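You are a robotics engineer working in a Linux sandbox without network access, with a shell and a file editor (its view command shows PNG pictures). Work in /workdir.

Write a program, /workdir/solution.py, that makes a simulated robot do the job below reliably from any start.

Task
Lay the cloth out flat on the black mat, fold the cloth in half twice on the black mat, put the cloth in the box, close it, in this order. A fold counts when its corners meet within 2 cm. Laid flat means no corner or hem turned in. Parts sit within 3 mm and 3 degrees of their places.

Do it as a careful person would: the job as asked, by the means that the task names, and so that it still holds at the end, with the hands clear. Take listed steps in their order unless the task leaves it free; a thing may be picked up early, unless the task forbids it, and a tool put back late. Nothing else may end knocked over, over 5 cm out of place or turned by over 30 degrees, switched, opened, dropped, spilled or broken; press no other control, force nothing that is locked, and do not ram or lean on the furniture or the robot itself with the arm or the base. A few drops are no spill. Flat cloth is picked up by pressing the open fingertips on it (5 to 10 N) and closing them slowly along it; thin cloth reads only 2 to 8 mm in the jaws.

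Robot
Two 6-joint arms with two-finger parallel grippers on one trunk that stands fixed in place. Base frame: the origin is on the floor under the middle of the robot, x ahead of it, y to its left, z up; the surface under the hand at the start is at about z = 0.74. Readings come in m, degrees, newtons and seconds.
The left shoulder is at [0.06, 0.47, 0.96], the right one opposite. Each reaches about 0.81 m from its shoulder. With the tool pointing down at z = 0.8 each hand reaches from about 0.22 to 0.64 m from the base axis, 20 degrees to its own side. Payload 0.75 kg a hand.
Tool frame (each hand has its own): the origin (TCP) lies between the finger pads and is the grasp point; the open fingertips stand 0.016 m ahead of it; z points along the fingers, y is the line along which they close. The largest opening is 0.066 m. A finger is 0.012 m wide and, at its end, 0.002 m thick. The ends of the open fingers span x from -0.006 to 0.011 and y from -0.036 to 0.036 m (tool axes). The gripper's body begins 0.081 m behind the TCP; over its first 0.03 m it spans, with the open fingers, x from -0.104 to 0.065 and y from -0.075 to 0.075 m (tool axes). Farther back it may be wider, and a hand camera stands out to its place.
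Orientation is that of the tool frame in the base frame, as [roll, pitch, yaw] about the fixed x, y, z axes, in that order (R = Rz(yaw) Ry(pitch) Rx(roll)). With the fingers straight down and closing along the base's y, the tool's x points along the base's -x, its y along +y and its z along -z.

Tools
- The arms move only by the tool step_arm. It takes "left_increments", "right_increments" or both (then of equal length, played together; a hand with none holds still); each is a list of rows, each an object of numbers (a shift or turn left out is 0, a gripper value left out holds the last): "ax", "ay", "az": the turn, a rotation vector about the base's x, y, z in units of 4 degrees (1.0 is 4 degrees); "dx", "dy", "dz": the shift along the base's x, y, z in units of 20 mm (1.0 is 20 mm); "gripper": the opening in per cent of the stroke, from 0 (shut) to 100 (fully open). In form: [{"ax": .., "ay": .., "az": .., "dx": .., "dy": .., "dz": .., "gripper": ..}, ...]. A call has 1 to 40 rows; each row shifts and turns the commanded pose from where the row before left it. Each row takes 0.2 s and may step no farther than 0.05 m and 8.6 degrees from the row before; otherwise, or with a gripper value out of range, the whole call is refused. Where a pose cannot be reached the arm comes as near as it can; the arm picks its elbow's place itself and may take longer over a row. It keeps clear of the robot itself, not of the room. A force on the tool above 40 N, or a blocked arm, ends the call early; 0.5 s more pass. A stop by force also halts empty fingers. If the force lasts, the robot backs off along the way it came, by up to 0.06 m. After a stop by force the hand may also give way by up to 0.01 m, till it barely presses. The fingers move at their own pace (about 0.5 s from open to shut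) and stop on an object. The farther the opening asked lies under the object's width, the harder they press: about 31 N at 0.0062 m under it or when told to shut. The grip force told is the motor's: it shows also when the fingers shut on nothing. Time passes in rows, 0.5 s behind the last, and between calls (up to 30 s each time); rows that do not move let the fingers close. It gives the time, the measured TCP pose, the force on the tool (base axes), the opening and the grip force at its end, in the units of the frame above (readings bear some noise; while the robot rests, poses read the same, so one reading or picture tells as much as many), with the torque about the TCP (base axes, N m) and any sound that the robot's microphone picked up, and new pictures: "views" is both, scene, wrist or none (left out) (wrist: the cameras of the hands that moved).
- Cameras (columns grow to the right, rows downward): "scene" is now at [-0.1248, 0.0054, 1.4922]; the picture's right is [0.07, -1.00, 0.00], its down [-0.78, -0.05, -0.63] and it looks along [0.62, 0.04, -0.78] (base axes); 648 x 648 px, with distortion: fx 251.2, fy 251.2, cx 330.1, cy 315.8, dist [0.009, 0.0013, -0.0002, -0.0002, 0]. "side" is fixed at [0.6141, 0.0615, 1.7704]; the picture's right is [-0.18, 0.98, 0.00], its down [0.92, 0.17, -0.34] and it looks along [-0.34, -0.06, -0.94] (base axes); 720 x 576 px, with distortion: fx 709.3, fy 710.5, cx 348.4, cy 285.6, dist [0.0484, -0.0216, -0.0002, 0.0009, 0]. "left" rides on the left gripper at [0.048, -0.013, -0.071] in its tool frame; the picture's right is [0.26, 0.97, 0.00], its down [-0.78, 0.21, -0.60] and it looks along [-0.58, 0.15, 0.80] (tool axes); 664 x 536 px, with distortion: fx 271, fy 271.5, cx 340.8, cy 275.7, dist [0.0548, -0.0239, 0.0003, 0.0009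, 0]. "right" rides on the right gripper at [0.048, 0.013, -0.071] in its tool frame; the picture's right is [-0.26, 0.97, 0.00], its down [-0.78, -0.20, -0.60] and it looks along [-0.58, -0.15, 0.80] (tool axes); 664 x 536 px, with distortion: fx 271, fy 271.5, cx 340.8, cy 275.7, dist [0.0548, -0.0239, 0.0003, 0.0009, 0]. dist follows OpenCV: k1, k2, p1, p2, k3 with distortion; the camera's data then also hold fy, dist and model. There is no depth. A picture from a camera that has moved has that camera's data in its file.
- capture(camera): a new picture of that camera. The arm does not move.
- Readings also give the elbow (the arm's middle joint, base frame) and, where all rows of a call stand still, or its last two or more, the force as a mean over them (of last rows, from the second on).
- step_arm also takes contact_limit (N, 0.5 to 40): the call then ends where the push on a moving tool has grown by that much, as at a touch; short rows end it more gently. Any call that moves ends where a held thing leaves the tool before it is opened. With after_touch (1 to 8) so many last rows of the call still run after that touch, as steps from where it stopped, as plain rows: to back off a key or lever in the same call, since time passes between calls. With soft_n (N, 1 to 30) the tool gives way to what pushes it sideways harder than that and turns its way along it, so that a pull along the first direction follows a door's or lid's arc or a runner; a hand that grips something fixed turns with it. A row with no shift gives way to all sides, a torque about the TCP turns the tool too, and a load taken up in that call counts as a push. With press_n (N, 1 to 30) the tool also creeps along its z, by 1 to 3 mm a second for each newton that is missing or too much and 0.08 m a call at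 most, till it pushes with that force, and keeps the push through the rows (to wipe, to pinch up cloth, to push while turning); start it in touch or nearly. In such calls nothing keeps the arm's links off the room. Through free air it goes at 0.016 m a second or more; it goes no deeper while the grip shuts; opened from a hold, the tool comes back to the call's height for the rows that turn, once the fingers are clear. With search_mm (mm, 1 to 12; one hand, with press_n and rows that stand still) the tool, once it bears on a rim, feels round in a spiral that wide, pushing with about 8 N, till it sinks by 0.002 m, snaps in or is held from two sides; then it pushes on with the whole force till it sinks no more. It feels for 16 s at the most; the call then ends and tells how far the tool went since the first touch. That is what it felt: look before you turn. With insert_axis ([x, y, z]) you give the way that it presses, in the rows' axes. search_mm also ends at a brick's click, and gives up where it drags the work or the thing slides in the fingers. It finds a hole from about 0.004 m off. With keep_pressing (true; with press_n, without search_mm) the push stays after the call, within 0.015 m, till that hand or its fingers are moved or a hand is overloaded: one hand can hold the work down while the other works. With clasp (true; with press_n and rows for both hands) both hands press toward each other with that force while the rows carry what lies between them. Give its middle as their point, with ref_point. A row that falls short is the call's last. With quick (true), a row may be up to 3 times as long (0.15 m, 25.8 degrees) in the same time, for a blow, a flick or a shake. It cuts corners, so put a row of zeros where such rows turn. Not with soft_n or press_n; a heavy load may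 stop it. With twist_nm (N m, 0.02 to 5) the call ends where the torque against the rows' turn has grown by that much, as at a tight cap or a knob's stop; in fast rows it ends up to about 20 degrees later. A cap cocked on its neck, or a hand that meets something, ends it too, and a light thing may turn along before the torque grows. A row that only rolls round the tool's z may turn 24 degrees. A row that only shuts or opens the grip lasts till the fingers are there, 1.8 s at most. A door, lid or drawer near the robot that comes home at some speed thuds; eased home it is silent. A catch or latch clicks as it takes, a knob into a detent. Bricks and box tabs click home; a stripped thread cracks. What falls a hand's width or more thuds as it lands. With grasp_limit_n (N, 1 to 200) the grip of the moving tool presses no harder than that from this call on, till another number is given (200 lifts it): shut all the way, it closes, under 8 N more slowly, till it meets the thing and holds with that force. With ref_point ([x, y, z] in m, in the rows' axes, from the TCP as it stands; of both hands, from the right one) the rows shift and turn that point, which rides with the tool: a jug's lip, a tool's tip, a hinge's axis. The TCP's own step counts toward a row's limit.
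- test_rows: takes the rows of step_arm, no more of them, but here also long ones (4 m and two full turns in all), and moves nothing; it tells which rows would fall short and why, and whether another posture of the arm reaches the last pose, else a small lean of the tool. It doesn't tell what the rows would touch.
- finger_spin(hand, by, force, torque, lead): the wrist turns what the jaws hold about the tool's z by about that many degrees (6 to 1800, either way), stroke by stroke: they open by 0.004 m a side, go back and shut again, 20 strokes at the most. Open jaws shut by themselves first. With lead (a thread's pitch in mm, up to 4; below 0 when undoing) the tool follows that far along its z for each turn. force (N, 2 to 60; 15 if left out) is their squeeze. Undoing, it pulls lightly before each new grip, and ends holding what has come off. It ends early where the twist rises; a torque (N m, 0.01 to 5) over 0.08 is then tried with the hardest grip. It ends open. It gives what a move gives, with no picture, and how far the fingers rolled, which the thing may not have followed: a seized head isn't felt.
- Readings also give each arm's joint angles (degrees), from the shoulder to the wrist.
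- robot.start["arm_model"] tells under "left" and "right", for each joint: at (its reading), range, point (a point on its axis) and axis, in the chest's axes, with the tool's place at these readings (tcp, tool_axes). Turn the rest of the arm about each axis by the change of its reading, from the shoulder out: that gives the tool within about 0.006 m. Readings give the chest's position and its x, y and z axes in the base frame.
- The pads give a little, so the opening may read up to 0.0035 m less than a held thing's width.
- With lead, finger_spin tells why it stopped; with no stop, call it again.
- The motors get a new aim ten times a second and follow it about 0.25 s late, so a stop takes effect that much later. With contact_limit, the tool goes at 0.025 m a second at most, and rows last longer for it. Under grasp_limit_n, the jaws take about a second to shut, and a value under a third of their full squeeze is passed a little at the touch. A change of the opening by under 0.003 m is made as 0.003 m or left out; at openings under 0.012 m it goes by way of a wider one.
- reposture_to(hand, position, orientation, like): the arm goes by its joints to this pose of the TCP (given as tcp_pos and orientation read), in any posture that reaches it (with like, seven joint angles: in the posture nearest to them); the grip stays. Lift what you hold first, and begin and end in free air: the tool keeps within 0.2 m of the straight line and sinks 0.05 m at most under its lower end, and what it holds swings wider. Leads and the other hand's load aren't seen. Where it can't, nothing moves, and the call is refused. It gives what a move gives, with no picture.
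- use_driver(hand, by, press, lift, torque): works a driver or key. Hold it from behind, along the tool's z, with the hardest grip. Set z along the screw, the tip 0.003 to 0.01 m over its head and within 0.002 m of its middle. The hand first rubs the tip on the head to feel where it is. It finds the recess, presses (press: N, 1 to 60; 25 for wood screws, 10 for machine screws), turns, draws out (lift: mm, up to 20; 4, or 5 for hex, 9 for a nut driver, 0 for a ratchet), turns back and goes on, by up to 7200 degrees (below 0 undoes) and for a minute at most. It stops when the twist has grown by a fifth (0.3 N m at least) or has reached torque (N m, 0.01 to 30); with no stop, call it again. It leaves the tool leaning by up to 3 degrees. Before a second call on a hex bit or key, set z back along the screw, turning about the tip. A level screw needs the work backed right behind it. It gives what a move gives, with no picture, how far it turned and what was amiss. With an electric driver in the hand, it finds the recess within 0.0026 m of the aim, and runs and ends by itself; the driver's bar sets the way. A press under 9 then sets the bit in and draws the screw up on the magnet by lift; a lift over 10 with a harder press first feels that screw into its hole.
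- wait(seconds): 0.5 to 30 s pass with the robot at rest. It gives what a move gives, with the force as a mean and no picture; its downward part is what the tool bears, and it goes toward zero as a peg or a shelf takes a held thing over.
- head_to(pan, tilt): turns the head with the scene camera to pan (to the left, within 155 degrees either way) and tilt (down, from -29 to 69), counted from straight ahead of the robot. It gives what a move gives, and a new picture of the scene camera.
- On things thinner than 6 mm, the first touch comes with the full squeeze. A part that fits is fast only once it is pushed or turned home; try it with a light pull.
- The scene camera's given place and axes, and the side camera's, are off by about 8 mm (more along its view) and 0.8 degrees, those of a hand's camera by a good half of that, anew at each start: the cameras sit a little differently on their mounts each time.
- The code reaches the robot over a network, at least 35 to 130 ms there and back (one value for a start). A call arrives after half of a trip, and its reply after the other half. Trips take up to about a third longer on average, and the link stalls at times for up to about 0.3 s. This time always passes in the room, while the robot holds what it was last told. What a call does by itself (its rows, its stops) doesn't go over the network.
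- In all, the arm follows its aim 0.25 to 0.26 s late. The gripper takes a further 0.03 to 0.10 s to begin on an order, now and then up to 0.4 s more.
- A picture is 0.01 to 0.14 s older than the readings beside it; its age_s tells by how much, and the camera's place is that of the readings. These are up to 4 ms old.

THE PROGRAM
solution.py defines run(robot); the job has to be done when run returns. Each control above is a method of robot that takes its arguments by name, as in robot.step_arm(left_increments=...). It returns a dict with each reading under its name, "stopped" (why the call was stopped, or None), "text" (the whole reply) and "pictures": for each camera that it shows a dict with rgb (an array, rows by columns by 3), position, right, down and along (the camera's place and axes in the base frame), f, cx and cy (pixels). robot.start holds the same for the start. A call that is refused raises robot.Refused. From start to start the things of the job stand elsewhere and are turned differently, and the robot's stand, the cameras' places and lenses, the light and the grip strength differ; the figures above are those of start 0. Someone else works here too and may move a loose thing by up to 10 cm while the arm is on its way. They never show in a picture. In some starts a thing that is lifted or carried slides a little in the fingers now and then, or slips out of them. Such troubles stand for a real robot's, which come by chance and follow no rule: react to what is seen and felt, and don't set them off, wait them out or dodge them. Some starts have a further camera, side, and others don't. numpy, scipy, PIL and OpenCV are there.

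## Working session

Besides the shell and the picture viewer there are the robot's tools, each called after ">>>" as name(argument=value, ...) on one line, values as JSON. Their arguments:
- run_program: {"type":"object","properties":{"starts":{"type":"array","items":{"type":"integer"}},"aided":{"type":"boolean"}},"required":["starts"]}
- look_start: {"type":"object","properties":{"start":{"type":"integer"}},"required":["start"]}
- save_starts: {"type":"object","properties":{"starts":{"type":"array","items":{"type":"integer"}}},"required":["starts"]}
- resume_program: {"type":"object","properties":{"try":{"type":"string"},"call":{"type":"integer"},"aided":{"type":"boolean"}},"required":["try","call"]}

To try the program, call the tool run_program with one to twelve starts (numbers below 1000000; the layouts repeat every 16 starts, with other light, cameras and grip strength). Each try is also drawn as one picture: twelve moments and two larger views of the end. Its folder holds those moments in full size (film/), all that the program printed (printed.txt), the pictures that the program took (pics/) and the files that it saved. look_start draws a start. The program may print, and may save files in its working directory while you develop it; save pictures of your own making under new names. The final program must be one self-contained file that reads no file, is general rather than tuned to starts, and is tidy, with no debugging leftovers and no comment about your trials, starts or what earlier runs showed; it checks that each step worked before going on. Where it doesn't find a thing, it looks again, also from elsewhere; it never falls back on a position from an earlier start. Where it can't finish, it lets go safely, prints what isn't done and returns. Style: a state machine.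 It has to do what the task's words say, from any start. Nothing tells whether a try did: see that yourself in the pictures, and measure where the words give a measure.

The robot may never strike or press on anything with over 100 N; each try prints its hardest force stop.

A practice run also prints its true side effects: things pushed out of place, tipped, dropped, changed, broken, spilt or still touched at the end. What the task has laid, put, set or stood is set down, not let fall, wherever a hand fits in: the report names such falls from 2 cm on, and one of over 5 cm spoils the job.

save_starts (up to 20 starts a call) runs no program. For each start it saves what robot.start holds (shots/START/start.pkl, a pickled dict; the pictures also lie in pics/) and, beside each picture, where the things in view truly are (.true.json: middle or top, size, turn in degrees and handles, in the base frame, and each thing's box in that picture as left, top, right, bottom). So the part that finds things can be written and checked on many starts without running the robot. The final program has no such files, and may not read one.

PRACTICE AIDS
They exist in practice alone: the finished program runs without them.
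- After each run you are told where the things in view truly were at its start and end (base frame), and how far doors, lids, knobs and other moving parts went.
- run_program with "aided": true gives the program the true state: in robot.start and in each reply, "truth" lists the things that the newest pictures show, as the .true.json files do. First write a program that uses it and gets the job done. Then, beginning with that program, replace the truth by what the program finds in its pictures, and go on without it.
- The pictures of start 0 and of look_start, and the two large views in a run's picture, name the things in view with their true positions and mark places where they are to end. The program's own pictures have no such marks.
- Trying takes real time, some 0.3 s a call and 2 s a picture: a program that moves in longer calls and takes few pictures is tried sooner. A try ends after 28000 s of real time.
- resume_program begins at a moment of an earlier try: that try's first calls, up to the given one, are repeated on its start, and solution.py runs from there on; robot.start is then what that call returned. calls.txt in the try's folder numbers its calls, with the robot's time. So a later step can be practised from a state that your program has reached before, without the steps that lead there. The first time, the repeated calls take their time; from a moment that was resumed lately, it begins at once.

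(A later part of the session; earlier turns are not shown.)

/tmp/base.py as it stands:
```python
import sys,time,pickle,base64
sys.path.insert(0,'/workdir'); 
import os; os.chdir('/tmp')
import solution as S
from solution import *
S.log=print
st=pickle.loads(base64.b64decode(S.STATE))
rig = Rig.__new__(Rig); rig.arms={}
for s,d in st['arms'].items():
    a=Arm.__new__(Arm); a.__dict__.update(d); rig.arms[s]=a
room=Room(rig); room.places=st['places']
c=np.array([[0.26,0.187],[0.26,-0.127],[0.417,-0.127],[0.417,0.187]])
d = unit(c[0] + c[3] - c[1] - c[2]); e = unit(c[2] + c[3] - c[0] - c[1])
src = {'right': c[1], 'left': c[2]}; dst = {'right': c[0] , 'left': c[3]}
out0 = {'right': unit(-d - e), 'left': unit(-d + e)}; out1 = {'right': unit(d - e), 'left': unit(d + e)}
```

View /workdir/view/m.png

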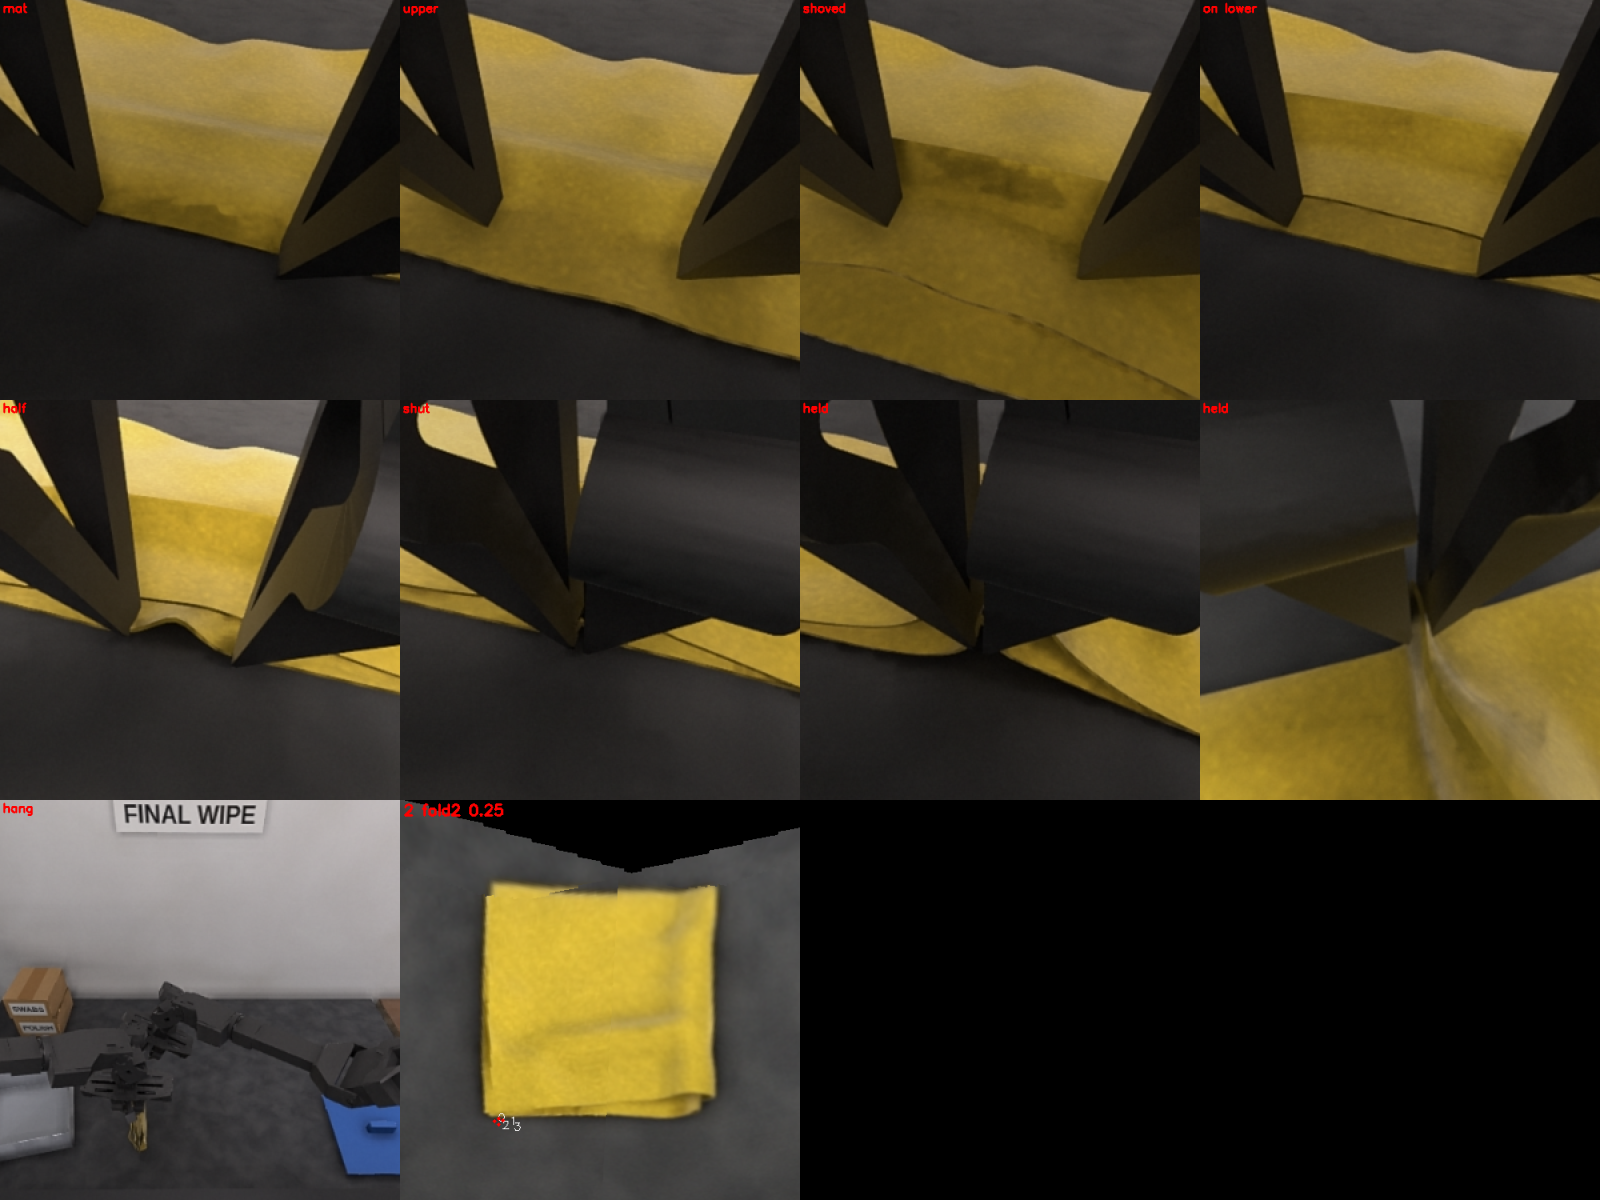

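```bash
cd /workdir; wc -l src/*.py dev/base.py dev/common.py dev/e44.py dev/e37.py; cat src/a_head.py src/b_arm.py
```

```text
   93 src/a_head.py
  346 src/b_arm.py
  207 src/c_rigid.py
  154 src/d_room.py
  248 src/e_sight.py
  187 src/f_hands.py
  117 src/g_box.py
  133 src/g_spread.py
  114 src/h_fold.py
   28 dev/base.py
   93 dev/common.py
   50 dev/e44.py
   53 dev/e37.py
 1823 total
"""Spread a crumpled cloth, fold it twice, put it in its box and close the box."""
import math

import cv2
import numpy as np
from scipy import ndimage
from scipy.optimize import least_squares
from scipy.spatial import ConvexHull
from scipy.spatial.transform import Rotation

SIDES = ("left", "right")
SIGN = {"left": 1.0, "right": -1.0}
OTHER = {"left": "right", "right": "left"}
NEAREST_HAND = {"box": "left", "lid": "right"}
UP = np.array([0.0, 0.0, 1.0])

TABLE = 0.740                 # height of the mat
TIP = 0.016                   # fingertips ahead of the TCP
STROKE = 0.066                # largest opening of the jaws
BOX_HALF, BOX_HEIGHT = 0.108, 0.060
LID_PLATE = (0.010, 0.014)    # lower and upper face of the lid's plate over its foot
LID_HEIGHT = 0.039            # top of its handle
CLOTH = 0.315                 # side of the cloth


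class Trouble(Exception):
    """A step cannot be carried out."""


# ---------------------------------------------------------------- geometry

def rot_x(deg):
    c, s = math.cos(math.radians(deg)), math.sin(math.radians(deg))
    return np.array([[1, 0, 0], [0, c, -s], [0, s, c]])


def rot_y(deg):
    c, s = math.cos(math.radians(deg)), math.sin(math.radians(deg))
    return np.array([[c, 0, s], [0, 1, 0], [-s, 0, c]])


def rot_z(deg):
    c, s = math.cos(math.radians(deg)), math.sin(math.radians(deg))
    return np.array([[c, -s, 0], [s, c, 0], [0, 0, 1]])


def turn(vector):
    """Matrix of a rotation vector in degrees."""
    return cv2.Rodrigues(np.radians(np.asarray(vector, float)))[0]


def turn_vector(matrix):
    return Rotation.from_matrix(matrix).as_rotvec(degrees=True)


def norm(v):
    return float(np.linalg.norm(v))


def unit(v):
    return np.asarray(v, float) / max(norm(v), 1e-9)


def heading(v):
    return math.degrees(math.atan2(v[1], v[0]))


def direction(deg):
    return np.array([math.cos(math.radians(deg)), math.sin(math.radians(deg))])


def across(v):
    return np.array([-v[1], v[0]])


def wrap(deg, period=360.0):
    return (deg + period / 2) % period - period / 2


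def at_height(xy, z):
    return np.array([xy[0], xy[1], z], float)


def hand_axes(closing, lean=0.0):
    """Fingers down, closing along the heading `closing`, leaned about that line."""
    return rot_z(closing - 90.0) @ rot_y(180.0 - lean)


def square(place, half):
    """The four corners of a square at place = (x, y, yaw)."""
    u = direction(place[2]) * half
    return np.array([place[:2] + a * u + b * across(u) for a, b in ((1, 1), (-1, 1), (-1, -1), (1, -1))])


# ---------------------------------------------------------------- arms

class Arm:
    """Kinematics of one arm, with its calibration and the state of its soft joints.

    Joints (degrees): waist, shoulder, elbow, forearm roll, wrist pitch, wrist roll.
    """
    LOW = np.array([-110.0, -60.0, 20.0, -80.0, 10.0, -165.0])
    HIGH = np.array([110.0, 77.5, 150.0, 80.0, 118.0, 165.0])
    BAND = np.array([0.15, 0.25, 0.36, 0.10, 0.15, 0.12])       # half the dead band of friction
    LOADED = np.array([0.0, 0.66, 0.0, 0.0, 0.0, 0.0])          # and how it grows with the joint's deflection
    GIVE = np.array([0.8, 0.25, 0.23, 3.0, 0.9, 3.0])           # degrees per N m
    BALLS = np.array([(0.0, y, -0.085, 0.033) for y in (-0.05, -0.025, 0.0, 0.025, 0.05)]
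                     + [(x, 0.0, -0.118, 0.033) for x in (-0.08, -0.05)] + [(0.045, 0.0, -0.076, 0.024)]
                     + [(0.0, 0.0, z, 0.036) for z in (-0.13, -0.165, -0.2)]
                     + [(0.0, y, z, r) for y in (-0.024, 0.024) for z, r in ((-0.045, 0.030), (-0.005, 0.021))])

    def __init__(self, side, start):
        model = start["arm_model"][side]
        points = np.array(model["point"])
        self.side = side
        self.shoulder = points[1] + np.array(start["chest position"])
        self.upper = norm(points[3] - points[1])
        self.fore = norm(points[5] - points[3])
        self.hand = norm(model["tcp"] - points[5])
        self.offsets = np.zeros(6)          # true minus read joint angles
        self.shift = np.zeros(3)            # true minus given place of the arm's foot
        self.slack = np.zeros(6)            # where each joint stands in its dead band, -1 to 1
        self.read(start)
        self.rebase()
        picture = start["pictures"][side]
        p, R = self.forward(self.q)
        self.lens = picture
        self.given_mount = (R.T @ (np.array(picture["position"]) - p), R.T @ camera_axes(picture))
        self.mount = self.given_mount

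    def correct(self, errors):
        """Takes joint offsets (degrees), the camera's shift and turn (mm, degrees) and the foot's shift (mm)."""
        position, axes = self.given_mount
        self.offsets = errors[:6]
        self.mount = (position + axes @ errors[6:9] / 1000, axes @ turn(errors[9:12]))
        self.shift = errors[12:15] / 1000

    def frames(self, q):
        a = rot_z(q[0]) @ rot_y(q[1])
        b = a @ rot_y(q[2])
        c = b @ rot_z(q[3])
        R = c @ rot_y(q[4]) @ rot_z(q[5])
        elbow = self.shoulder + a[:, 2] * self.upper
        wrist = elbow + b[:, 2] * self.fore
        axes = np.array([UP, a[:, 1], a[:, 1], b[:, 2], c[:, 1], R[:, 2]])
        points = np.array([self.shoulder, self.shoulder, elbow, wrist, wrist, wrist])
        return wrist + R[:, 2] * self.hand, R, axes, points

    def forward(self, q):
        return self.frames(q)[:2]

    def inverse(self, p, R):
        w = p - R[:, 2] * self.hand - self.shoulder
        cos = (w @ w - self.upper ** 2 - self.fore ** 2) / (2 * self.upper * self.fore)
        elbow = math.acos(min(1.0, max(-1.0, cos)))
        shoulder = math.atan2(math.hypot(w[0], w[1]), w[2]) - math.atan2(
            self.fore * math.sin(elbow), self.upper + self.fore * math.cos(elbow))
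        waist, shoulder, elbow = heading(w), math.degrees(shoulder), math.degrees(elbow)
        W = (rot_z(waist) @ rot_y(shoulder + elbow)).T @ R
        wrist = (math.atan2(W[1, 2], W[0, 2]), math.acos(min(1.0, max(-1.0, W[2, 2]))),
                 math.atan2(W[2, 1], -W[2, 0]))
        return np.r_[waist, shoulder, elbow, np.degrees(wrist)]

    def joints_for(self, p, R):
        """The joint readings at which the tool truly has this pose."""
        return self.inverse(p - self.shift, R) - self.offsets

    def pose_at(self, q):
        """The true pose of the tool at these joint readings."""
        p, R = self.forward(q + self.offsets)
        return p + self.shift, R

    def margin(self, p, R):
        """Degrees left to the nearest joint limit; below zero where the pose is out of reach."""
        q = self.joints_for(p, R)
        return float(min((q - self.LOW).min(), (self.HIGH - q).min()))

    def strain(self, p, R):
        """By how many degrees, or for the reach millimetres, this pose comes too near to each limit."""
        q = self.joints_for(p, R)
        w = p - self.shift - R[:, 2] * self.hand - self.shoulder
        wrist = np.array([w[2], norm(w[:2])])
        elbow = self.upper * direction(min(self.HIGH[1] + self.offsets[1] - 4.0, heading(wrist) - 14.0))
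        return [*np.delete(self.LOW + 3.0 - q, 2), *np.delete(q - self.HIGH + 3.0, 1), 1000 * (norm(wrist - elbow) - self.fore)]

    @staticmethod
    def sag(q):
        a, b, c = np.sin(np.radians([q[1], q[1] + q[2], q[1] + q[2] + q[4]]))
        return np.array([0.0, 0.85 * a + 0.95 * b, 0.28 * b, 0.0, 0.2 * c, 0.0])

    def read(self, reply):
        R = Rotation.from_euler("xyz", reply[self.side + "_orientation"], degrees=True).as_matrix()
        self.q = self.inverse(np.array(reply[self.side + "_tcp_pos"]), R)
        self.p, self.R = self.pose_at(self.q)
        self.opening = reply[self.side + "_opening"]
        self.force = np.array(reply.get(self.side + "_mean force", reply[self.side + "_wrist_force"]))

    def aim_for(self, q, push):
        """The motors' aim that brings the joints to q and presses down there."""
        p, _, axes, points = self.frames(q)
        bend = self.GIVE * np.einsum("ij,ij->i", np.cross(points - p, UP * push), axes) - self.sag(q)
        return q + bend + (self.BAND + self.LOADED * np.abs(bend)) * self.slack

    def rebase(self):
        """The motors' aim follows from where the arm has come to rest."""
        self.goal = self.q.copy()
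        self.aim = self.aim_for(self.q, 0.0)

    def rows(self, path):
        """Rows for step_arm along (joints, opening, push) steps, made good for sag and friction."""
        rows = []
        p0, R0 = self.forward(self.aim)
        for q, opening, push in path:
            moving = np.abs(q - self.goal) > 0.04
            self.slack = np.where(moving, np.sign(q - self.goal), self.slack)
            self.goal = np.where(moving, q, self.goal)
            self.aim = self.aim_for(q, push)
            p1, R1 = self.forward(self.aim)
            shift, twist = (p1 - p0) / 0.02, turn_vector(R1 @ R0.T) / 4.0
            shift *= min(1.0, 2.45 / max(norm(shift), 1e-9))
            twist *= min(1.0, 2.1 / max(norm(twist), 1e-9))
            p0, R0 = p0 + shift * 0.02, turn(twist * 4.0) @ R0
            row = dict(zip(("dx", "dy", "dz", "ax", "ay", "az"), map(float, np.r_[shift, twist].round(6))))
            if opening is not None:
                row["gripper"] = float(np.clip(100.0 * opening / STROKE, 0.0, 100.0))
            rows.append(row)
        self.aim = self.inverse(p0, R0)
        return rows

    def balls(self, pose):
        """Balls (x, y, z, radius) that hold the hand and the forearm."""
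        joints = self.frames(self.inverse(*pose))[3]
        forearm = np.c_[np.linspace(joints[2], joints[3], 7), np.full(7, 0.042)]
        return np.vstack([np.c_[pose[0] + self.BALLS[:, :3] @ pose[1].T, self.BALLS[:, 3]], forearm])

    def camera_pose(self, q):
        p, R = self.pose_at(q)
        return p + R @ self.mount[0], R @ self.mount[1]


# ---------------------------------------------------------------- cameras

def camera_axes(picture):
    u, _, v = np.linalg.svd(np.array([picture["right"], picture["down"], picture["along"]], float).T)
    return u @ v


class View:
    """A picture with the pose of its camera."""

    def __init__(self, name, picture, q=None, opening=None):
        self.name, self.q, self.opening = name, q, opening
        self.rgb = np.asarray(picture["rgb"])
        self.given_pose = np.array(picture["position"], float), camera_axes(picture)
        self.C, self.R = self.given_pose
        self.f = picture["f"]
        self.K = np.array([[self.f, 0, picture["cx"]], [0, picture.get("fy", self.f), picture["cy"]], [0, 0, 1.0]])
        self.dist = np.array(picture.get("dist", np.zeros(5)), float)
        self.free = np.ones(self.rgb.shape[:2], bool)       # pixels that no finger covers

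    def project(self, points):
        c = (np.asarray(points, float).reshape(-1, 3) - self.C) @ self.R
        x = c[:, :2] / np.maximum(c[:, 2:], 1e-3)
        r2 = np.minimum((x * x).sum(1, keepdims=True), 2.6)
        k1, k2, p1, p2, k3 = self.dist
        xy = x[:, :1] * x[:, 1:]
        tangential = np.hstack([2 * p1 * xy + p2 * (r2 + 2 * x[:, :1] ** 2), 2 * p2 * xy + p1 * (r2 + 2 * x[:, 1:] ** 2)])
        x = x * (1 + r2 * (k1 + r2 * (k2 + r2 * k3))) + np.where(r2 < 2.6, tangential, 0.0)
        return x * [self.K[0, 0], self.K[1, 1]] + self.K[:2, 2]

    def normalised(self, pixels):
        return cv2.undistortPoints(np.asarray(pixels, float).reshape(-1, 1, 2), self.K, self.dist).reshape(-1, 2)

    def rays(self, pixels):
        x = self.normalised(pixels)
        return np.c_[x, np.ones(len(x))] @ self.R.T

    def on_plane(self, pixels, z):
        d = self.rays(pixels)
        return self.C + d * (z - self.C[2]) / np.minimum(d[:, 2:], -1e-3)

    def region(self, points):
        """Mask of the convex hull of these points in space."""
        mask = np.zeros(self.rgb.shape[:2], np.uint8)
        hull = cv2.convexHull(np.clip(self.project(points), -4000, 4000).astype(np.int32))
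        return cv2.fillConvexPoly(mask, hull, 1) > 0


def finger_points(opening, side):
    """Points in the tool frame whose hull holds one finger (side is 1 or -1)."""
    levels = ((0.017, -0.005, 0.008, 0.004), (-0.032, -0.015, 0.018, 0.037), (-0.06, -0.025, 0.014, 0.038))
    return np.array([[x, side * (opening / 2 + y), z] for z, x0, x1, wide in levels
                     for x in (x0, x1) for y in (-0.003, wide)])


# ---------------------------------------------------------------- the robot

class Rig:
    """Moves the arms in true base coordinates and takes calibrated pictures."""

    def __init__(self, robot):
        self.robot = robot
        self.arms = {side: Arm(side, robot.start) for side in SIDES}
        self.scene_error = np.zeros(6)
        self.reply = robot.start
        self.stopped = ""

    def take(self, reply):
        self.reply = reply
        for arm in self.arms.values():
            arm.read(reply)

    def spaces(self, lefts, rights):
        """Distance between the two arms for every pair of these poses."""
        a = np.array([self.arms["left"].balls(pose) for pose in lefts])[:, None, :, None]
        b = np.array([self.arms["right"].balls(pose) for pose in rights])[None, :, None, :]
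        return (np.linalg.norm(a[..., :3] - b[..., :3], axis=-1) - a[..., 3] - b[..., 3]).min((2, 3))

    def space_along(self, paths):
        """The least distance between the arms on these paths."""
        length = len(next(iter(paths.values())))
        poses = [[arm.pose_at(paths[side][k][0] if side in paths else arm.q) for k in range(length)] for side, arm in self.arms.items()]
        return min(self.spaces([left], [right])[0, 0] for left, right in zip(*poses))

    def play(self, paths, contact=False, **options):
        """Runs equally long paths of (joints, opening, push); False if the robot stopped early."""
        if self.space_along(paths) < min(0.0, self.space_along({"left": [(self.arms["left"].q,)]}) - 0.002):
            raise Trouble("the arms would meet")
        for first in range(0, len(next(iter(paths.values()))), 40):
            rows = {side + "_increments": self.arms[side].rows(path[first:first + 40]) for side, path in paths.items()}
            self.take(self.robot.step_arm(**rows, **options))
            short = [str(text) for key, text in self.reply.items() if "out of reach" in key]
            self.stopped = self.reply["stopped"] or " ".join(short)
            trace_call(self, rows)  #dev
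            if self.stopped:
                log('   STOP t=%.0f' % self.reply['time'], self.stopped[:150])  #dev
                break
        for side in SIDES if self.stopped else () if contact else paths:
            self.arms[side].rebase()
        if short and not contact:
            raise Trouble("an arm fell short of its way")
        return not self.stopped

    def slipped(self):
        """Whether the last move was stopped only because something moved in the jaws."""
        return "left the tool" in self.stopped

    def follow(self, routes, opening=None, step=0.025, twist=6.0, rest=1, **options):
        """Straight lines through the poses (p, R) of each hand's route, the hands in step."""
        starts = {side: self.arms[side].pose_at(self.arms[side].goal) for side in routes}
        paths = {side: [] for side in routes}
        for leg in range(len(next(iter(routes.values())))):
            moves = {side: (route[leg][0] - starts[side][0], turn_vector(route[leg][1] @ starts[side][1].T))
                     for side, route in routes.items()}
            count = max(1, math.ceil(max(max(norm(d) / step, norm(w) / twist) for d, w in moves.values())))
            for side, (d, w) in moves.items():
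                p, R = starts[side]
                paths[side] += [(self.arms[side].joints_for(p + d * t, turn(w * t) @ R), opening, 0.0)
                                for t in np.arange(1, count + 1) / count]
                starts[side] = routes[side][leg]
        return self.play({side: path + path[-1:] * rest for side, path in paths.items()}, **options)

    def go(self, poses, **options):
        return self.follow({side: [pose] for side, pose in poses.items()}, **options)

    def settle(self, poses, within=0.0012, tries=3, **options):
        """Goes to these poses and corrects what is left."""
        for _ in range(tries):
            if not self.go(poses, **options):
                return False
            if all(norm(self.arms[side].p - p) < within for side, (p, _) in poses.items()):
                break
        return True

    def swing_paths(self, poses, opening, rest):
        goals = {side: self.arms[side].joints_for(*pose) for side, pose in poses.items()}
        count = 1
        for side, q in goals.items():
            arm = self.arms[side]
            way = [arm.forward(arm.goal + (q - arm.goal) * t) for t in np.linspace(0, 1, 9)]
            for (p0, R0), (p1, R1) in zip(way, way[1:]):
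                count = max(count, math.ceil(8 * max(norm(p1 - p0) / 0.04, norm(turn_vector(R1 @ R0.T)) / 7.8)))
        steps = np.r_[np.arange(1, count + 1) / count, np.ones(rest)]
        openings = opening if isinstance(opening, dict) else dict.fromkeys(goals, opening)
        return {side: [(self.arms[side].goal + (q - self.arms[side].goal) * t, openings[side], 0.0) for t in steps] for side, q in goals.items()}

    def swing(self, poses, opening=None, rest=1):
        """Moves through free air by the joints; two arms that would come close go one after the other."""
        turns = [poses] + [{side: pose} for side, pose in poses.items() if len(poses) > 1]
        paths = [self.swing_paths(part, opening, rest) for part in turns]
        spaces = [min(0.02, self.space_along(path)) for path in paths]
        first = int(np.argmax(spaces))
        self.play(paths[first])
        others = {side: pose for side, pose in poses.items() if side not in turns[first]}
        if others:
            self.play(self.swing_paths(others, opening, rest))

    def parked(self, side):
        arm = self.arms[side]
        return arm.shoulder + [0.25, -0.05 * SIGN[side], 0.06], hand_axes(90.0 - 11.0 * SIGN[side])

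    def park(self, sides=SIDES, opening=None):
        """Takes these hands out of the way and out of the head's view."""
        away = {side: self.parked(side) for side in sides if norm(self.arms[side].p - self.parked(side)[0]) > 0.03}
        if away:
            self.swing(away, opening)

    def look(self, name):
        picture = self.robot.capture(camera=name)["pictures"][name]
        arm = self.arms.get(name)
        return self.place_view(View(name, picture, arm.q.copy(), arm.opening) if arm else View(name, picture))

    def pose_of(self, view):
        if view.name in self.arms:
            return self.arms[view.name].camera_pose(view.q)
        return view.given_pose[0] + self.scene_error[:3] / 1000, turn(self.scene_error[3:]) @ view.given_pose[1]

    def place_view(self, view):
        """Gives the view its calibrated pose and masks the fingers in it."""
        view.C, view.R = self.pose_of(view)
        if view.name in self.arms:
            arm = self.arms[view.name]
            p, R = arm.pose_at(view.q)
            covered = np.zeros_like(view.free)
            for finger in (1, -1):
                covered |= view.region(p + finger_points(view.opening, finger) @ R.T)
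            view.free = ~ndimage.binary_dilation(np.maximum.accumulate(covered, axis=0), iterations=5)
        return view

    def viewpoint(self, side, target, distance, lean, roll, row=115):
        """Tool pose from which the hand's camera sees the target above the fingers."""
        arm = self.arms[side]
        ray = arm.mount[1] @ unit([0.0, (row - arm.lens["cy"]) / arm.lens["f"], 1.0])
        p = np.asarray(target, float)
        for _ in range(4):
            R = rot_z(heading(p - arm.shoulder)) @ rot_y(180.0 - lean) @ rot_z(roll)
            p = target - R @ (ray * distance + arm.mount[0])
        return p, R
```

```bash
cd /workdir; cat src/f_hands.py
```

```text
# ---------------------------------------------------------------- handling cloth

class Hands:
    """Pinches, carries, stretches and lays cloth."""
    PRESS = 11.0              # newtons on the mat during a pinch
    HELD = 0.0009             # least opening with cloth in the jaws

    def __init__(self, rig, room):
        self.rig, self.room, self.arms = rig, room, rig.arms

    def pose(self, side):
        return self.arms[side].p.copy(), self.arms[side].R.copy()

    def tip(self, side):
        return tip_of(self.pose(side))

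    def holds(self, side):
        return self.HELD < self.arms[side].opening < 0.02

    def span(self):
        return norm(self.tip("left") - self.tip("right"))

    def touch_down(self, poses, force=PRESS):
        """Sets the fingertips on what lies under them, in steps that all lead downwards, and presses."""
        for height in (0.017, 0.009):
            self.rig.go({side: raised(pose, height) for side, pose in poses.items()}, step=0.012)
        falling = dict(poses)
        for height in (0.001, -0.003, -0.007, -0.011):
            self.rig.go({side: raised(pose, height) for side, pose in falling.items()}, step=0.005, contact=True)
            falling = {side: pose for side, pose in falling.items() if self.arms[side].p[2] < pose[0][2] + height + 0.0025}
            if not falling:
                break
        self.press(poses, force)

    def press(self, sides, force=PRESS):
        """Presses the fingertips down where they are."""
        for _ in range(4):
            heights = {side: self.arms[side].p[2] for side in sides}
            for side in sides:
                self.arms[side].goal = self.arms[side].q.copy()
            self.rig.play({side: [(self.arms[side].goal, None, force)] * 2 for side in sides}, contact=True)
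            if max(heights[side] - self.arms[side].p[2] for side in sides) < 0.0012:
                break

    def rub(self, paths, force=PRESS):
        """Follows paths of (pose, opening) pressed on the mat; what the hands lag is added to their aim."""
        extra = {side: UP * (self.arms[side].p[2] - path[0][0][0][2]) for side, path in paths.items()}
        length = len(next(iter(paths.values())))
        for first in range(1, length + 4, 4):
            parts = {side: path[first:first + 4] or path[-1:] * 2 for side, path in paths.items()}
            rows = {side: [(self.arms[side].joints_for(p + extra[side], R), opening, force) for (p, R), opening in part]
                    for side, part in parts.items()}
            for _ in range(4):
                if self.rig.play(rows, contact=True):
                    break
                rows = {side: part[-1:] * 2 for side, part in rows.items()}
            for side, part in parts.items():
                lag = extra[side][:2] + (part[-1][0][0] - self.arms[side].p)[:2]
                extra[side][:2] = lag * min(1.0, 0.02 / max(norm(lag), 1e-9))

    def approach(self, grips):
        """Brings the open fingers over their places; hands close together come in from outside."""
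        poses = {grip.side: grip.pose for grip in grips}
        outward = {side: np.zeros(2) for side in poses}
        if len(grips) == 2 and norm(grips[0].pose[0] - grips[1].pose[0]) < 0.27:
            outward = {side: unit(pose[0] - self.arms[side].shoulder)[:2] * -0.05 for side, pose in poses.items()}
        high = self.room.bend({side: raised(moved(pose, outward[side]), 0.12) for side, pose in poses.items()}, poses)
        self.rig.swing(high, {grip.side: grip.opening for grip in grips}, rest=0)
        self.rig.go({side: raised(pose, 0.05) for side, pose in poses.items()})

    def gather(self, grips, lift):
        """From over their places, shuts the fingers on the cloth and lifts it."""
        self.touch_down({grip.side: grip.closed_to(grip.opening) for grip in grips})
        for grip in grips:
            if grip.inward is not None:
                self.rub({grip.side: [(grip.closed_to(opening), opening) for opening in np.linspace(grip.opening, 0.0, 9)]})
        still = {grip.side: [(self.arms[grip.side].goal, grip.opening * share, self.PRESS) for share in (0.8, 0.55, 0.3, 0.0)]
                 for grip in grips if grip.inward is None}
        if still:
            self.rig.play(still, contact=True)
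        self.keep_going({grip.side: [raised(grip.closed_to(0.0), lift)] for grip in grips}, step=0.01)
        log('  PINCH', {g.side: (self.arms[g.side].opening, round(lean_of(g.pose))) for g in grips})  #dev

    def pinch(self, grips, lift=0.014, tries=1):
        """Takes the cloth with these grips; a hand that misses tries again. True if every hand holds."""
        for attempt in range(tries):
            if attempt:
                self.rig.swing({grip.side: raised(grip.pose, 0.02) for grip in grips}, {grip.side: grip.opening for grip in grips}, rest=3)
            self.gather(grips, lift)
            grips = [grip for grip in grips if not self.holds(grip.side)]
            if not grips:
                return True
        return False

    def drag(self, poses, shifts, force, openings=(None, None)):
        """Draws the pressed fingertips along."""
        count = max(4, math.ceil(max(map(norm, shifts.values())) / 0.006))
        self.rub({side: [(moved(poses[side], shift * t), openings[0] and openings[0] + (openings[1] - openings[0]) * t)
                         for t in np.linspace(0, 1, count + 1)] for side, shift in shifts.items()}, force)

    def shove(self, shifts, force):
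        """Draws the pressed fingertips along until they have truly gone this far."""
        starts = {side: self.pose(side) for side in shifts}
        aims = {side: np.zeros(2) for side in shifts}
        for _ in range(20):
            lacks = {side: shift - (self.arms[side].p - starts[side][0])[:2] for side, shift in shifts.items()}
            lacks = {side: lack for side, lack in lacks.items() if lack @ unit(shifts[side]) > 0.0012}
            if not lacks:
                break
            for side, lack in lacks.items():
                aims[side] = aims[side] + lack * min(1.0, 0.007 / norm(lack))
            self.rig.play({side: [(self.arms[side].joints_for(*moved(starts[side], aims[side])), None, force)] for side in lacks}, contact=True)

    def rock(self, side, towards, degrees, force):
        """Leans the pressed fingers about their tips, to point more to the given side."""
        arm, tip, R = self.arms[side], self.tip(side), self.arms[side].R.copy()
        poses = [with_tip(tip, leaned(R, towards, degrees * t)) for t in (0.2, 0.4, 0.6, 0.8, 1.0)]
        self.rig.play({side: [(arm.joints_for(*pose), None, force) for pose in poses]}, contact=True)
        self.press([side], force)

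    def shut(self, sides, shares=(0.8, 0.55, 0.3, 0.0)):
        """Shuts the pressed fingers slowly."""
        self.rig.play({side: [(self.arms[side].goal, self.arms[side].opening * share, self.PRESS) for share in shares]
                       for side in sides}, contact=True)

    def skim(self, routes, step=0.006):
        """Follows routes close over the mat in short goes, so that no error of height builds up."""
        for k in range(1, len(next(iter(routes.values())))):
            count = math.ceil(max(norm(route[k][0] - route[k - 1][0]) for route in routes.values()) / (3 * step))
            for t in np.arange(1, count + 1) / count:
                self.rig.go({side: (route[k - 1][0] + (route[k][0] - route[k - 1][0]) * t, route[k][1]) for side, route in routes.items()},
                            step=step, rest=0)

    def keep_going(self, routes, **options):
        """Follows the routes, and takes them up again where a stop was only cloth shifting."""
        for _ in range(5):
            if self.rig.follow(routes, **options) or not self.rig.slipped():
                break
            offs = np.sum([[norm(p - self.arms[side].p) + 0.003 * norm(turn_vector(R @ self.arms[side].R.T)) for p, R in route]
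                           for side, route in routes.items()], axis=0)
            routes = {side: route[min(int(offs.argmin()) + 1, len(route) - 1):] for side, route in routes.items()}

    def plan(self, ways, step=0.022, without=(), start=None):
        """Poses along ways = {side: [(fingertips, heading of the closing line)]}, as upright as may be."""
        last = start or {side: self.arms[side].pose_at(self.arms[side].goal) for side in ways}
        before, routes = dict(last), {side: [] for side in ways}
        for leg in zip(*ways.values()):
            after = {side: with_tip(np.asarray(tip, float), hand_axes(closing)) for side, (tip, closing) in zip(ways, leg)}
            moves = {side: (tip_of(after[side]) - tip_of(before[side]), turn_vector(after[side][1] @ before[side][1].T)) for side in ways}
            count = math.ceil(max(max(norm(d) / step, norm(w) / 6.0, 1.0) for d, w in moves.values()))
            for t in np.arange(1, count + 1) / count:
                last = self.room.bend({side: with_tip(tip_of(before[side]) + d * t, turn(w * t) @ before[side][1])
                                       for side, (d, w) in moves.items()}, last, without)
                for side in ways:
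                    routes[side].append(last[side])
            before = after
        return routes

    def carry(self, ways, step=0.022, without=(), **options):
        self.keep_going(self.plan(ways, step, without), step=0.04, twist=7.5, **options)

    def closing(self, side):
        return heading(self.arms[side].R[:, 1])

    def stretch(self, limit):
        """Moves the hands apart until the cloth holds them back; returns their distance."""
        poses = {side: self.arms[side].pose_at(self.arms[side].goal) for side in SIDES}
        along = unit(poses["left"][0] - poses["right"][0])
        lags, pulled = [], 0.0
        while self.span() < limit and pulled < 0.3 and all(map(self.holds, SIDES)):
            pulled += 0.016
            self.rig.go({side: (p + along * SIGN[side] * pulled / 2, R) for side, (p, R) in poses.items()}, contact=True)
            lags.append(pulled - self.span())
            if self.rig.stopped or lags[-1] - min(lags) > 0.008:
                break
        return self.span()

    def let_go(self, sides, opening=0.04):
        self.rig.play({side: [(self.arms[side].goal, opening * t, 0.0) for t in (0.3, 0.6, 1, 1)] for side in sides})
        self.lift_off(sides)

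    def lift_off(self, sides):
        poses = {side: self.pose(side) for side in sides}
        high = self.room.bend({side: raised(pose, 0.10) for side, pose in poses.items()}, poses)
        self.keep_going({side: [raised(pose, 0.03), high[side]] for side, pose in poses.items()}, step=0.02, rest=0)
```

```bash
cd /workdir; cat src/h_fold.py; cat dev/e44.py
```

```text
# ---------------------------------------------------------------- folding

class Folder:
    """Folds by lifting the fold line and laying the two halves down together, their corners trailing."""
    HANG = 0.92               # height of the fingertips while the halves hang free
    FIRST, SECOND, BITE, BEHIND, BOTH = 0.052, 0.052, 0.022, 0.014, False
    STRETCH = 0.004
    COURSE1 = ((0.02, 0.878), (0.14, 0.785), (0.19, 0.762), (0.205, 0.753))
    COURSE2 = ((0.01, 0.892), (0.065, 0.878), (0.155, 0.80), (0.185, 0.765), (0.20, 0.753))

    def __init__(self, rig, room, hands):
        self.rig, self.room, self.hands = rig, room, hands

    def lay(self, start, way, descent, line):
        """Carries the held fold line to `start`, turns it to the heading `line` and lays it down along `way`."""
        hands = self.hands
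        tips = {side: hands.tip(side)[:2] for side in SIDES}
        middle = (tips["left"] + tips["right"]) / 2
        tips = {side: tip + unit(tip - middle) * self.STRETCH / 2 for side, tip in tips.items()}
        twist = wrap(line - heading(tips["left"] - tips["right"]))
        course = [(middle, 0.80, 0.0), (middle, self.HANG, 0.0), (start, self.HANG, twist)]
        course += [(start + way * gone, z, twist) for gone, z in descent]
        ways = {side: [(at_height(point, z) + rot_z(angle) @ at_height(tips[side] - middle, 0.0), hands.closing(side) + angle)
                       for point, z, angle in course] for side in SIDES}
        hands.carry({side: points[:3] for side, points in ways.items()}, step=0.015, rest=2)
        JOB.truth('hang %s' % [hands.tip(k).round(3).tolist() for k in SIDES]); JOB.side_shot('hang')  #dev
        hands.carry({side: points[3:] for side, points in ways.items()}, step=0.015, rest=2)
        JOB.truth('laid %s' % [(hands.tip(k).round(3).tolist(), self.rig.arms[k].opening) for k in SIDES])  #dev
        hands.let_go(SIDES, 0.04)

    def once(self, square):
        """Folds the flat cloth across the middle of its left and right hems; False if it was not picked up."""
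        corners = square.corners
        middles = {"left": (corners[0] + corners[3]) / 2, "right": (corners[1] + corners[2]) / 2}
        line = unit(middles["left"] - middles["right"])
        grips = self.room.together(*[self.room.grips(side, middles[side] - SIGN[side] * line * 0.010, heading(across(line)), self.FIRST)
                                     for side in SIDES], 0.04)
        if not grips:
            raise Trouble("the hems are out of reach")
        self.hands.approach(grips)
        if not self.hands.pinch(grips, tries=3):
            self.hands.let_go(SIDES)
            return False
        self.lay(np.array([0.228, -0.02]), direction(0.0), self.COURSE1, 90.0)
        return True

    def twice(self, outline, square):
        """Folds the strip across the middle of its hems, which are near, and of its folded edge.

        A pinch takes only the upper layer, so the hems are taken over their edge, just behind the fold line.
        """
        room, hands = self.room, self.hands
        along = unit(square.corners[0] + square.corners[3] - square.corners[1] - square.corners[2])
        line = -across(along)
        depths = (outline.rim[np.abs((outline.rim - square.middle) @ along) < 0.025] - square.middle) @ line
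        hem, fold = (square.middle + line * np.median(part) for part in (depths[depths < 0], depths[depths > 0]))
        opening = self.BITE + 0.008
        lefts = room.grips("left", hem + line * (self.BITE - opening / 2) + along * self.BEHIND, heading(line), opening)
        if self.BOTH:
            rights = room.grips("right", fold - line * (self.BITE - opening / 2) + along * self.BEHIND, heading(line), opening)
        else:
            rights = room.grips("right", fold - line * 0.006, heading(along), self.SECOND)
        grips = room.together(lefts, rights, 0.013)
        if not grips:
            raise Trouble("the folded cloth is out of reach")
        grips[0].inward = line
        if self.BOTH:
            grips[1].inward = -line
        log('GRIPS2', [(round(g.closing), round(lean_of(g.pose))) for g in grips])  #dev
        hands.approach(grips)
        if not hands.pinch(grips, tries=3):
            hands.let_go(SIDES)
            return False
        JOB.tips('held', SIDES)  #dev
        self.lay(np.array([(hem[0] + fold[0]) / 2, 0.10]), direction(-90.0), self.COURSE2, 180.0)
        return True

    def corner_grip(self, square, inset):
        """The left hand's grip, wide open, across the corner where the four corners of the cloth lie."""
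        out = square.outward[0]
        grips = self.room.grips("left", square.corners[0] - out * inset, heading(across(out)), STROKE, leeway=15)
        if not grips:
            raise Trouble("the folded cloth is out of reach")
        self.rig.park(["right"])
        self.hands.approach(grips[:1])
        return grips[0]

    def herd(self, square):
        """Pushes the four corners together from both sides."""
        grip = self.corner_grip(square, 0.024)
        self.hands.touch_down({"left": grip.pose}, 5.0)
        self.hands.drag({"left": grip.pose}, {"left": np.zeros(2)}, 5.0, (STROKE, 0.022))
        self.hands.let_go(["left"], 0.045)

    def stow(self, square):
        """Lifts the folded cloth by its four corners and lays it along a diagonal of the box; False if it was not picked up."""
        hands, out, box = self.hands, square.outward[0], self.room.places["box"]
        if not hands.pinch([self.corner_grip(square, 0.024)]):
            hands.let_go(["left"])
            return False
        length = CLOTH / math.sqrt(2) - 0.02
        way = max((direction(box[2] + 45.0 + 90.0 * k) for k in range(4)), key=lambda way: way @ out)
        floor, high = TABLE + 0.004, TABLE + BOX_HEIGHT + length + 0.03
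        here, first = hands.tip("left")[:2], hands.closing("left")
        last = first + wrap(heading(way) - heading(out))
        hands.carry({"left": [(at_height(here - out * back, z), first) for back, z in ((0.02, 0.83), (0.09, 0.93), (0.10, high))]
                     + [(at_height(box[:2] - way * 0.07, z), last) for z in (high, floor + length + 0.01)]}, step=0.015, rest=3)
        JOB.truth('over %s' % self.rig.arms['left'].opening)  #dev
        hands.carry({"left": [(at_height(box[:2] + way * gone, floor + z), last) for gone, z in
                              ((-0.05, length - 0.025), (0.02, 0.11), (0.07, 0.045), (0.085, 0.008))]}, step=0.012, without=("box",))
        hands.let_go(["left"], 0.02)
        return True
def wide(side, text):
    v = rig.look(side); shot(v.rgb[100:400, 190:490, ::-1][::-1, ::-1].repeat(2, 0).repeat(2, 1), text)

def twice(outline, square, BACK=0.020, LEAN=18, W=0.052, HEEL=0.004):
    hands = H
    along = unit(square.corners[0] + square.corners[3] - square.corners[1] - square.corners[2]); line = -across(along)
    depths = (outline.rim[np.abs((outline.rim - square.middle) @ along) < 0.03] - square.middle) @ line
    hem, fold = (square.middle + line * np.median(part) for part in (depths[depths < 0], depths[depths > 0]))
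    R = hand_axes(heading(along), LEAN); heel = np.array([0.008, 0, TIP])
    def at(inset, side=0.0): return at_height(hem + line * inset + along * side, TABLE + 0.002) - R @ heel, R
    def where():
        p = rig.arms['left'].p + rig.arms['left'].R @ heel
        return np.r_[(p[:2] - hem) @ np.c_[line, along], p[2] - TABLE]
    def rep(text): log(text, (where() * 1000).round(1), rig.arms['left'].opening, rig.arms['left'].force); wide('left', text)
    def touch(inset):
        off = np.zeros(2)
        for _ in range(3):
            hands.touch_down({'left': at(inset - off[0], -off[1])})
            miss = where()[:2] - [inset, 0]
            log('  miss', miss * 1000); off += 0.5 * miss
            if abs(miss[0]) < 0.0016 and abs(miss[1]) < 0.003 or _ == 2: break
            rig.go({'left': raised(hands.pose('left'), 0.03)})
    rig.park(['right'])
    hands.approach([Grip('left', at(0.012), None, W, 0)])
    touch(-0.006); rep('mat'); rig.go({'left': raised(hands.pose('left'), 0.03)})
    hands.touch_down({'left': at(0.012)}); rep('upper')
    hands.press(['left'], 6.0)
    hands.shove({'left': line * BACK}, 6.0); hands.press(['left'], 6.0); rep('shoved'); L.truth('shoved')
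    rig.go({'left': raised(hands.pose('left'), 0.03)})
    touch(HEEL); rep('on lower')
    hands.shut(['left'], (0.8, 0.55)); rep('half'); hands.shut(['left'], (0.5, 0.0)); rep('shut')
    hands.keep_going({'left': [raised(hands.pose('left'), 0.012)]}, step=0.01); rep('held'); L.truth('held')
    if not hands.holds('left'): hands.let_go(['left']); return False
    tip = at_height(hem + line * 0.008, TABLE + 0.012)
    lefts = [Grip('left', with_tip(tip, hand_axes(heading(along), lean)), heading(along), 0, lean * 0.4) for lean in range(LEAN, 46, 3)]
    lefts = [g for g in lefts if rig.arms['left'].margin(*g.pose) > 3 and room.clearance(*g.pose) > 0.008]
    left, right = room.together(lefts, room.grips('right', fold - line * 0.006, heading(along), W), 0.016)
    log('leans', lean_of(left.pose), lean_of(right.pose), right.closing, rig.spaces([left.pose], [raised(right.pose, z) for z in (0, 0.02)]))
    hands.keep_going({'left': [left.pose]}, step=0.01)
    rig.swing({"right": raised(moved(right.pose, -along * 0.10), 0.06)}, W, rest=0); rig.follow({"right": [raised(moved(right.pose, -along * 0.07), 0.035), raised(right.pose, 0.025)]}, rest=0)
    ok = hands.pinch([right], tries=3)
    log('PINCH', [rig.arms[k].opening for k in SIDES], ((hands.tip('right')[:2] - fold) @ np.c_[line, along] * 1000).round(1)); wide('right', 'held'); L.truth('held')
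    if not all(map(hands.holds, SIDES)): hands.let_go(SIDES); return False
    F.lay(np.array([(hem[0] + fold[0]) / 2, 0.10]), direction(-90.0), F.COURSE2, 180.0)
    return True

def run(robot):
    setup(robot, True)
    o, sq = look('fold1')
    if guard(twice, o, sq): o, sq = look('fold2'); spread4('fold2'); save_state(rig, room, 'f2')
```

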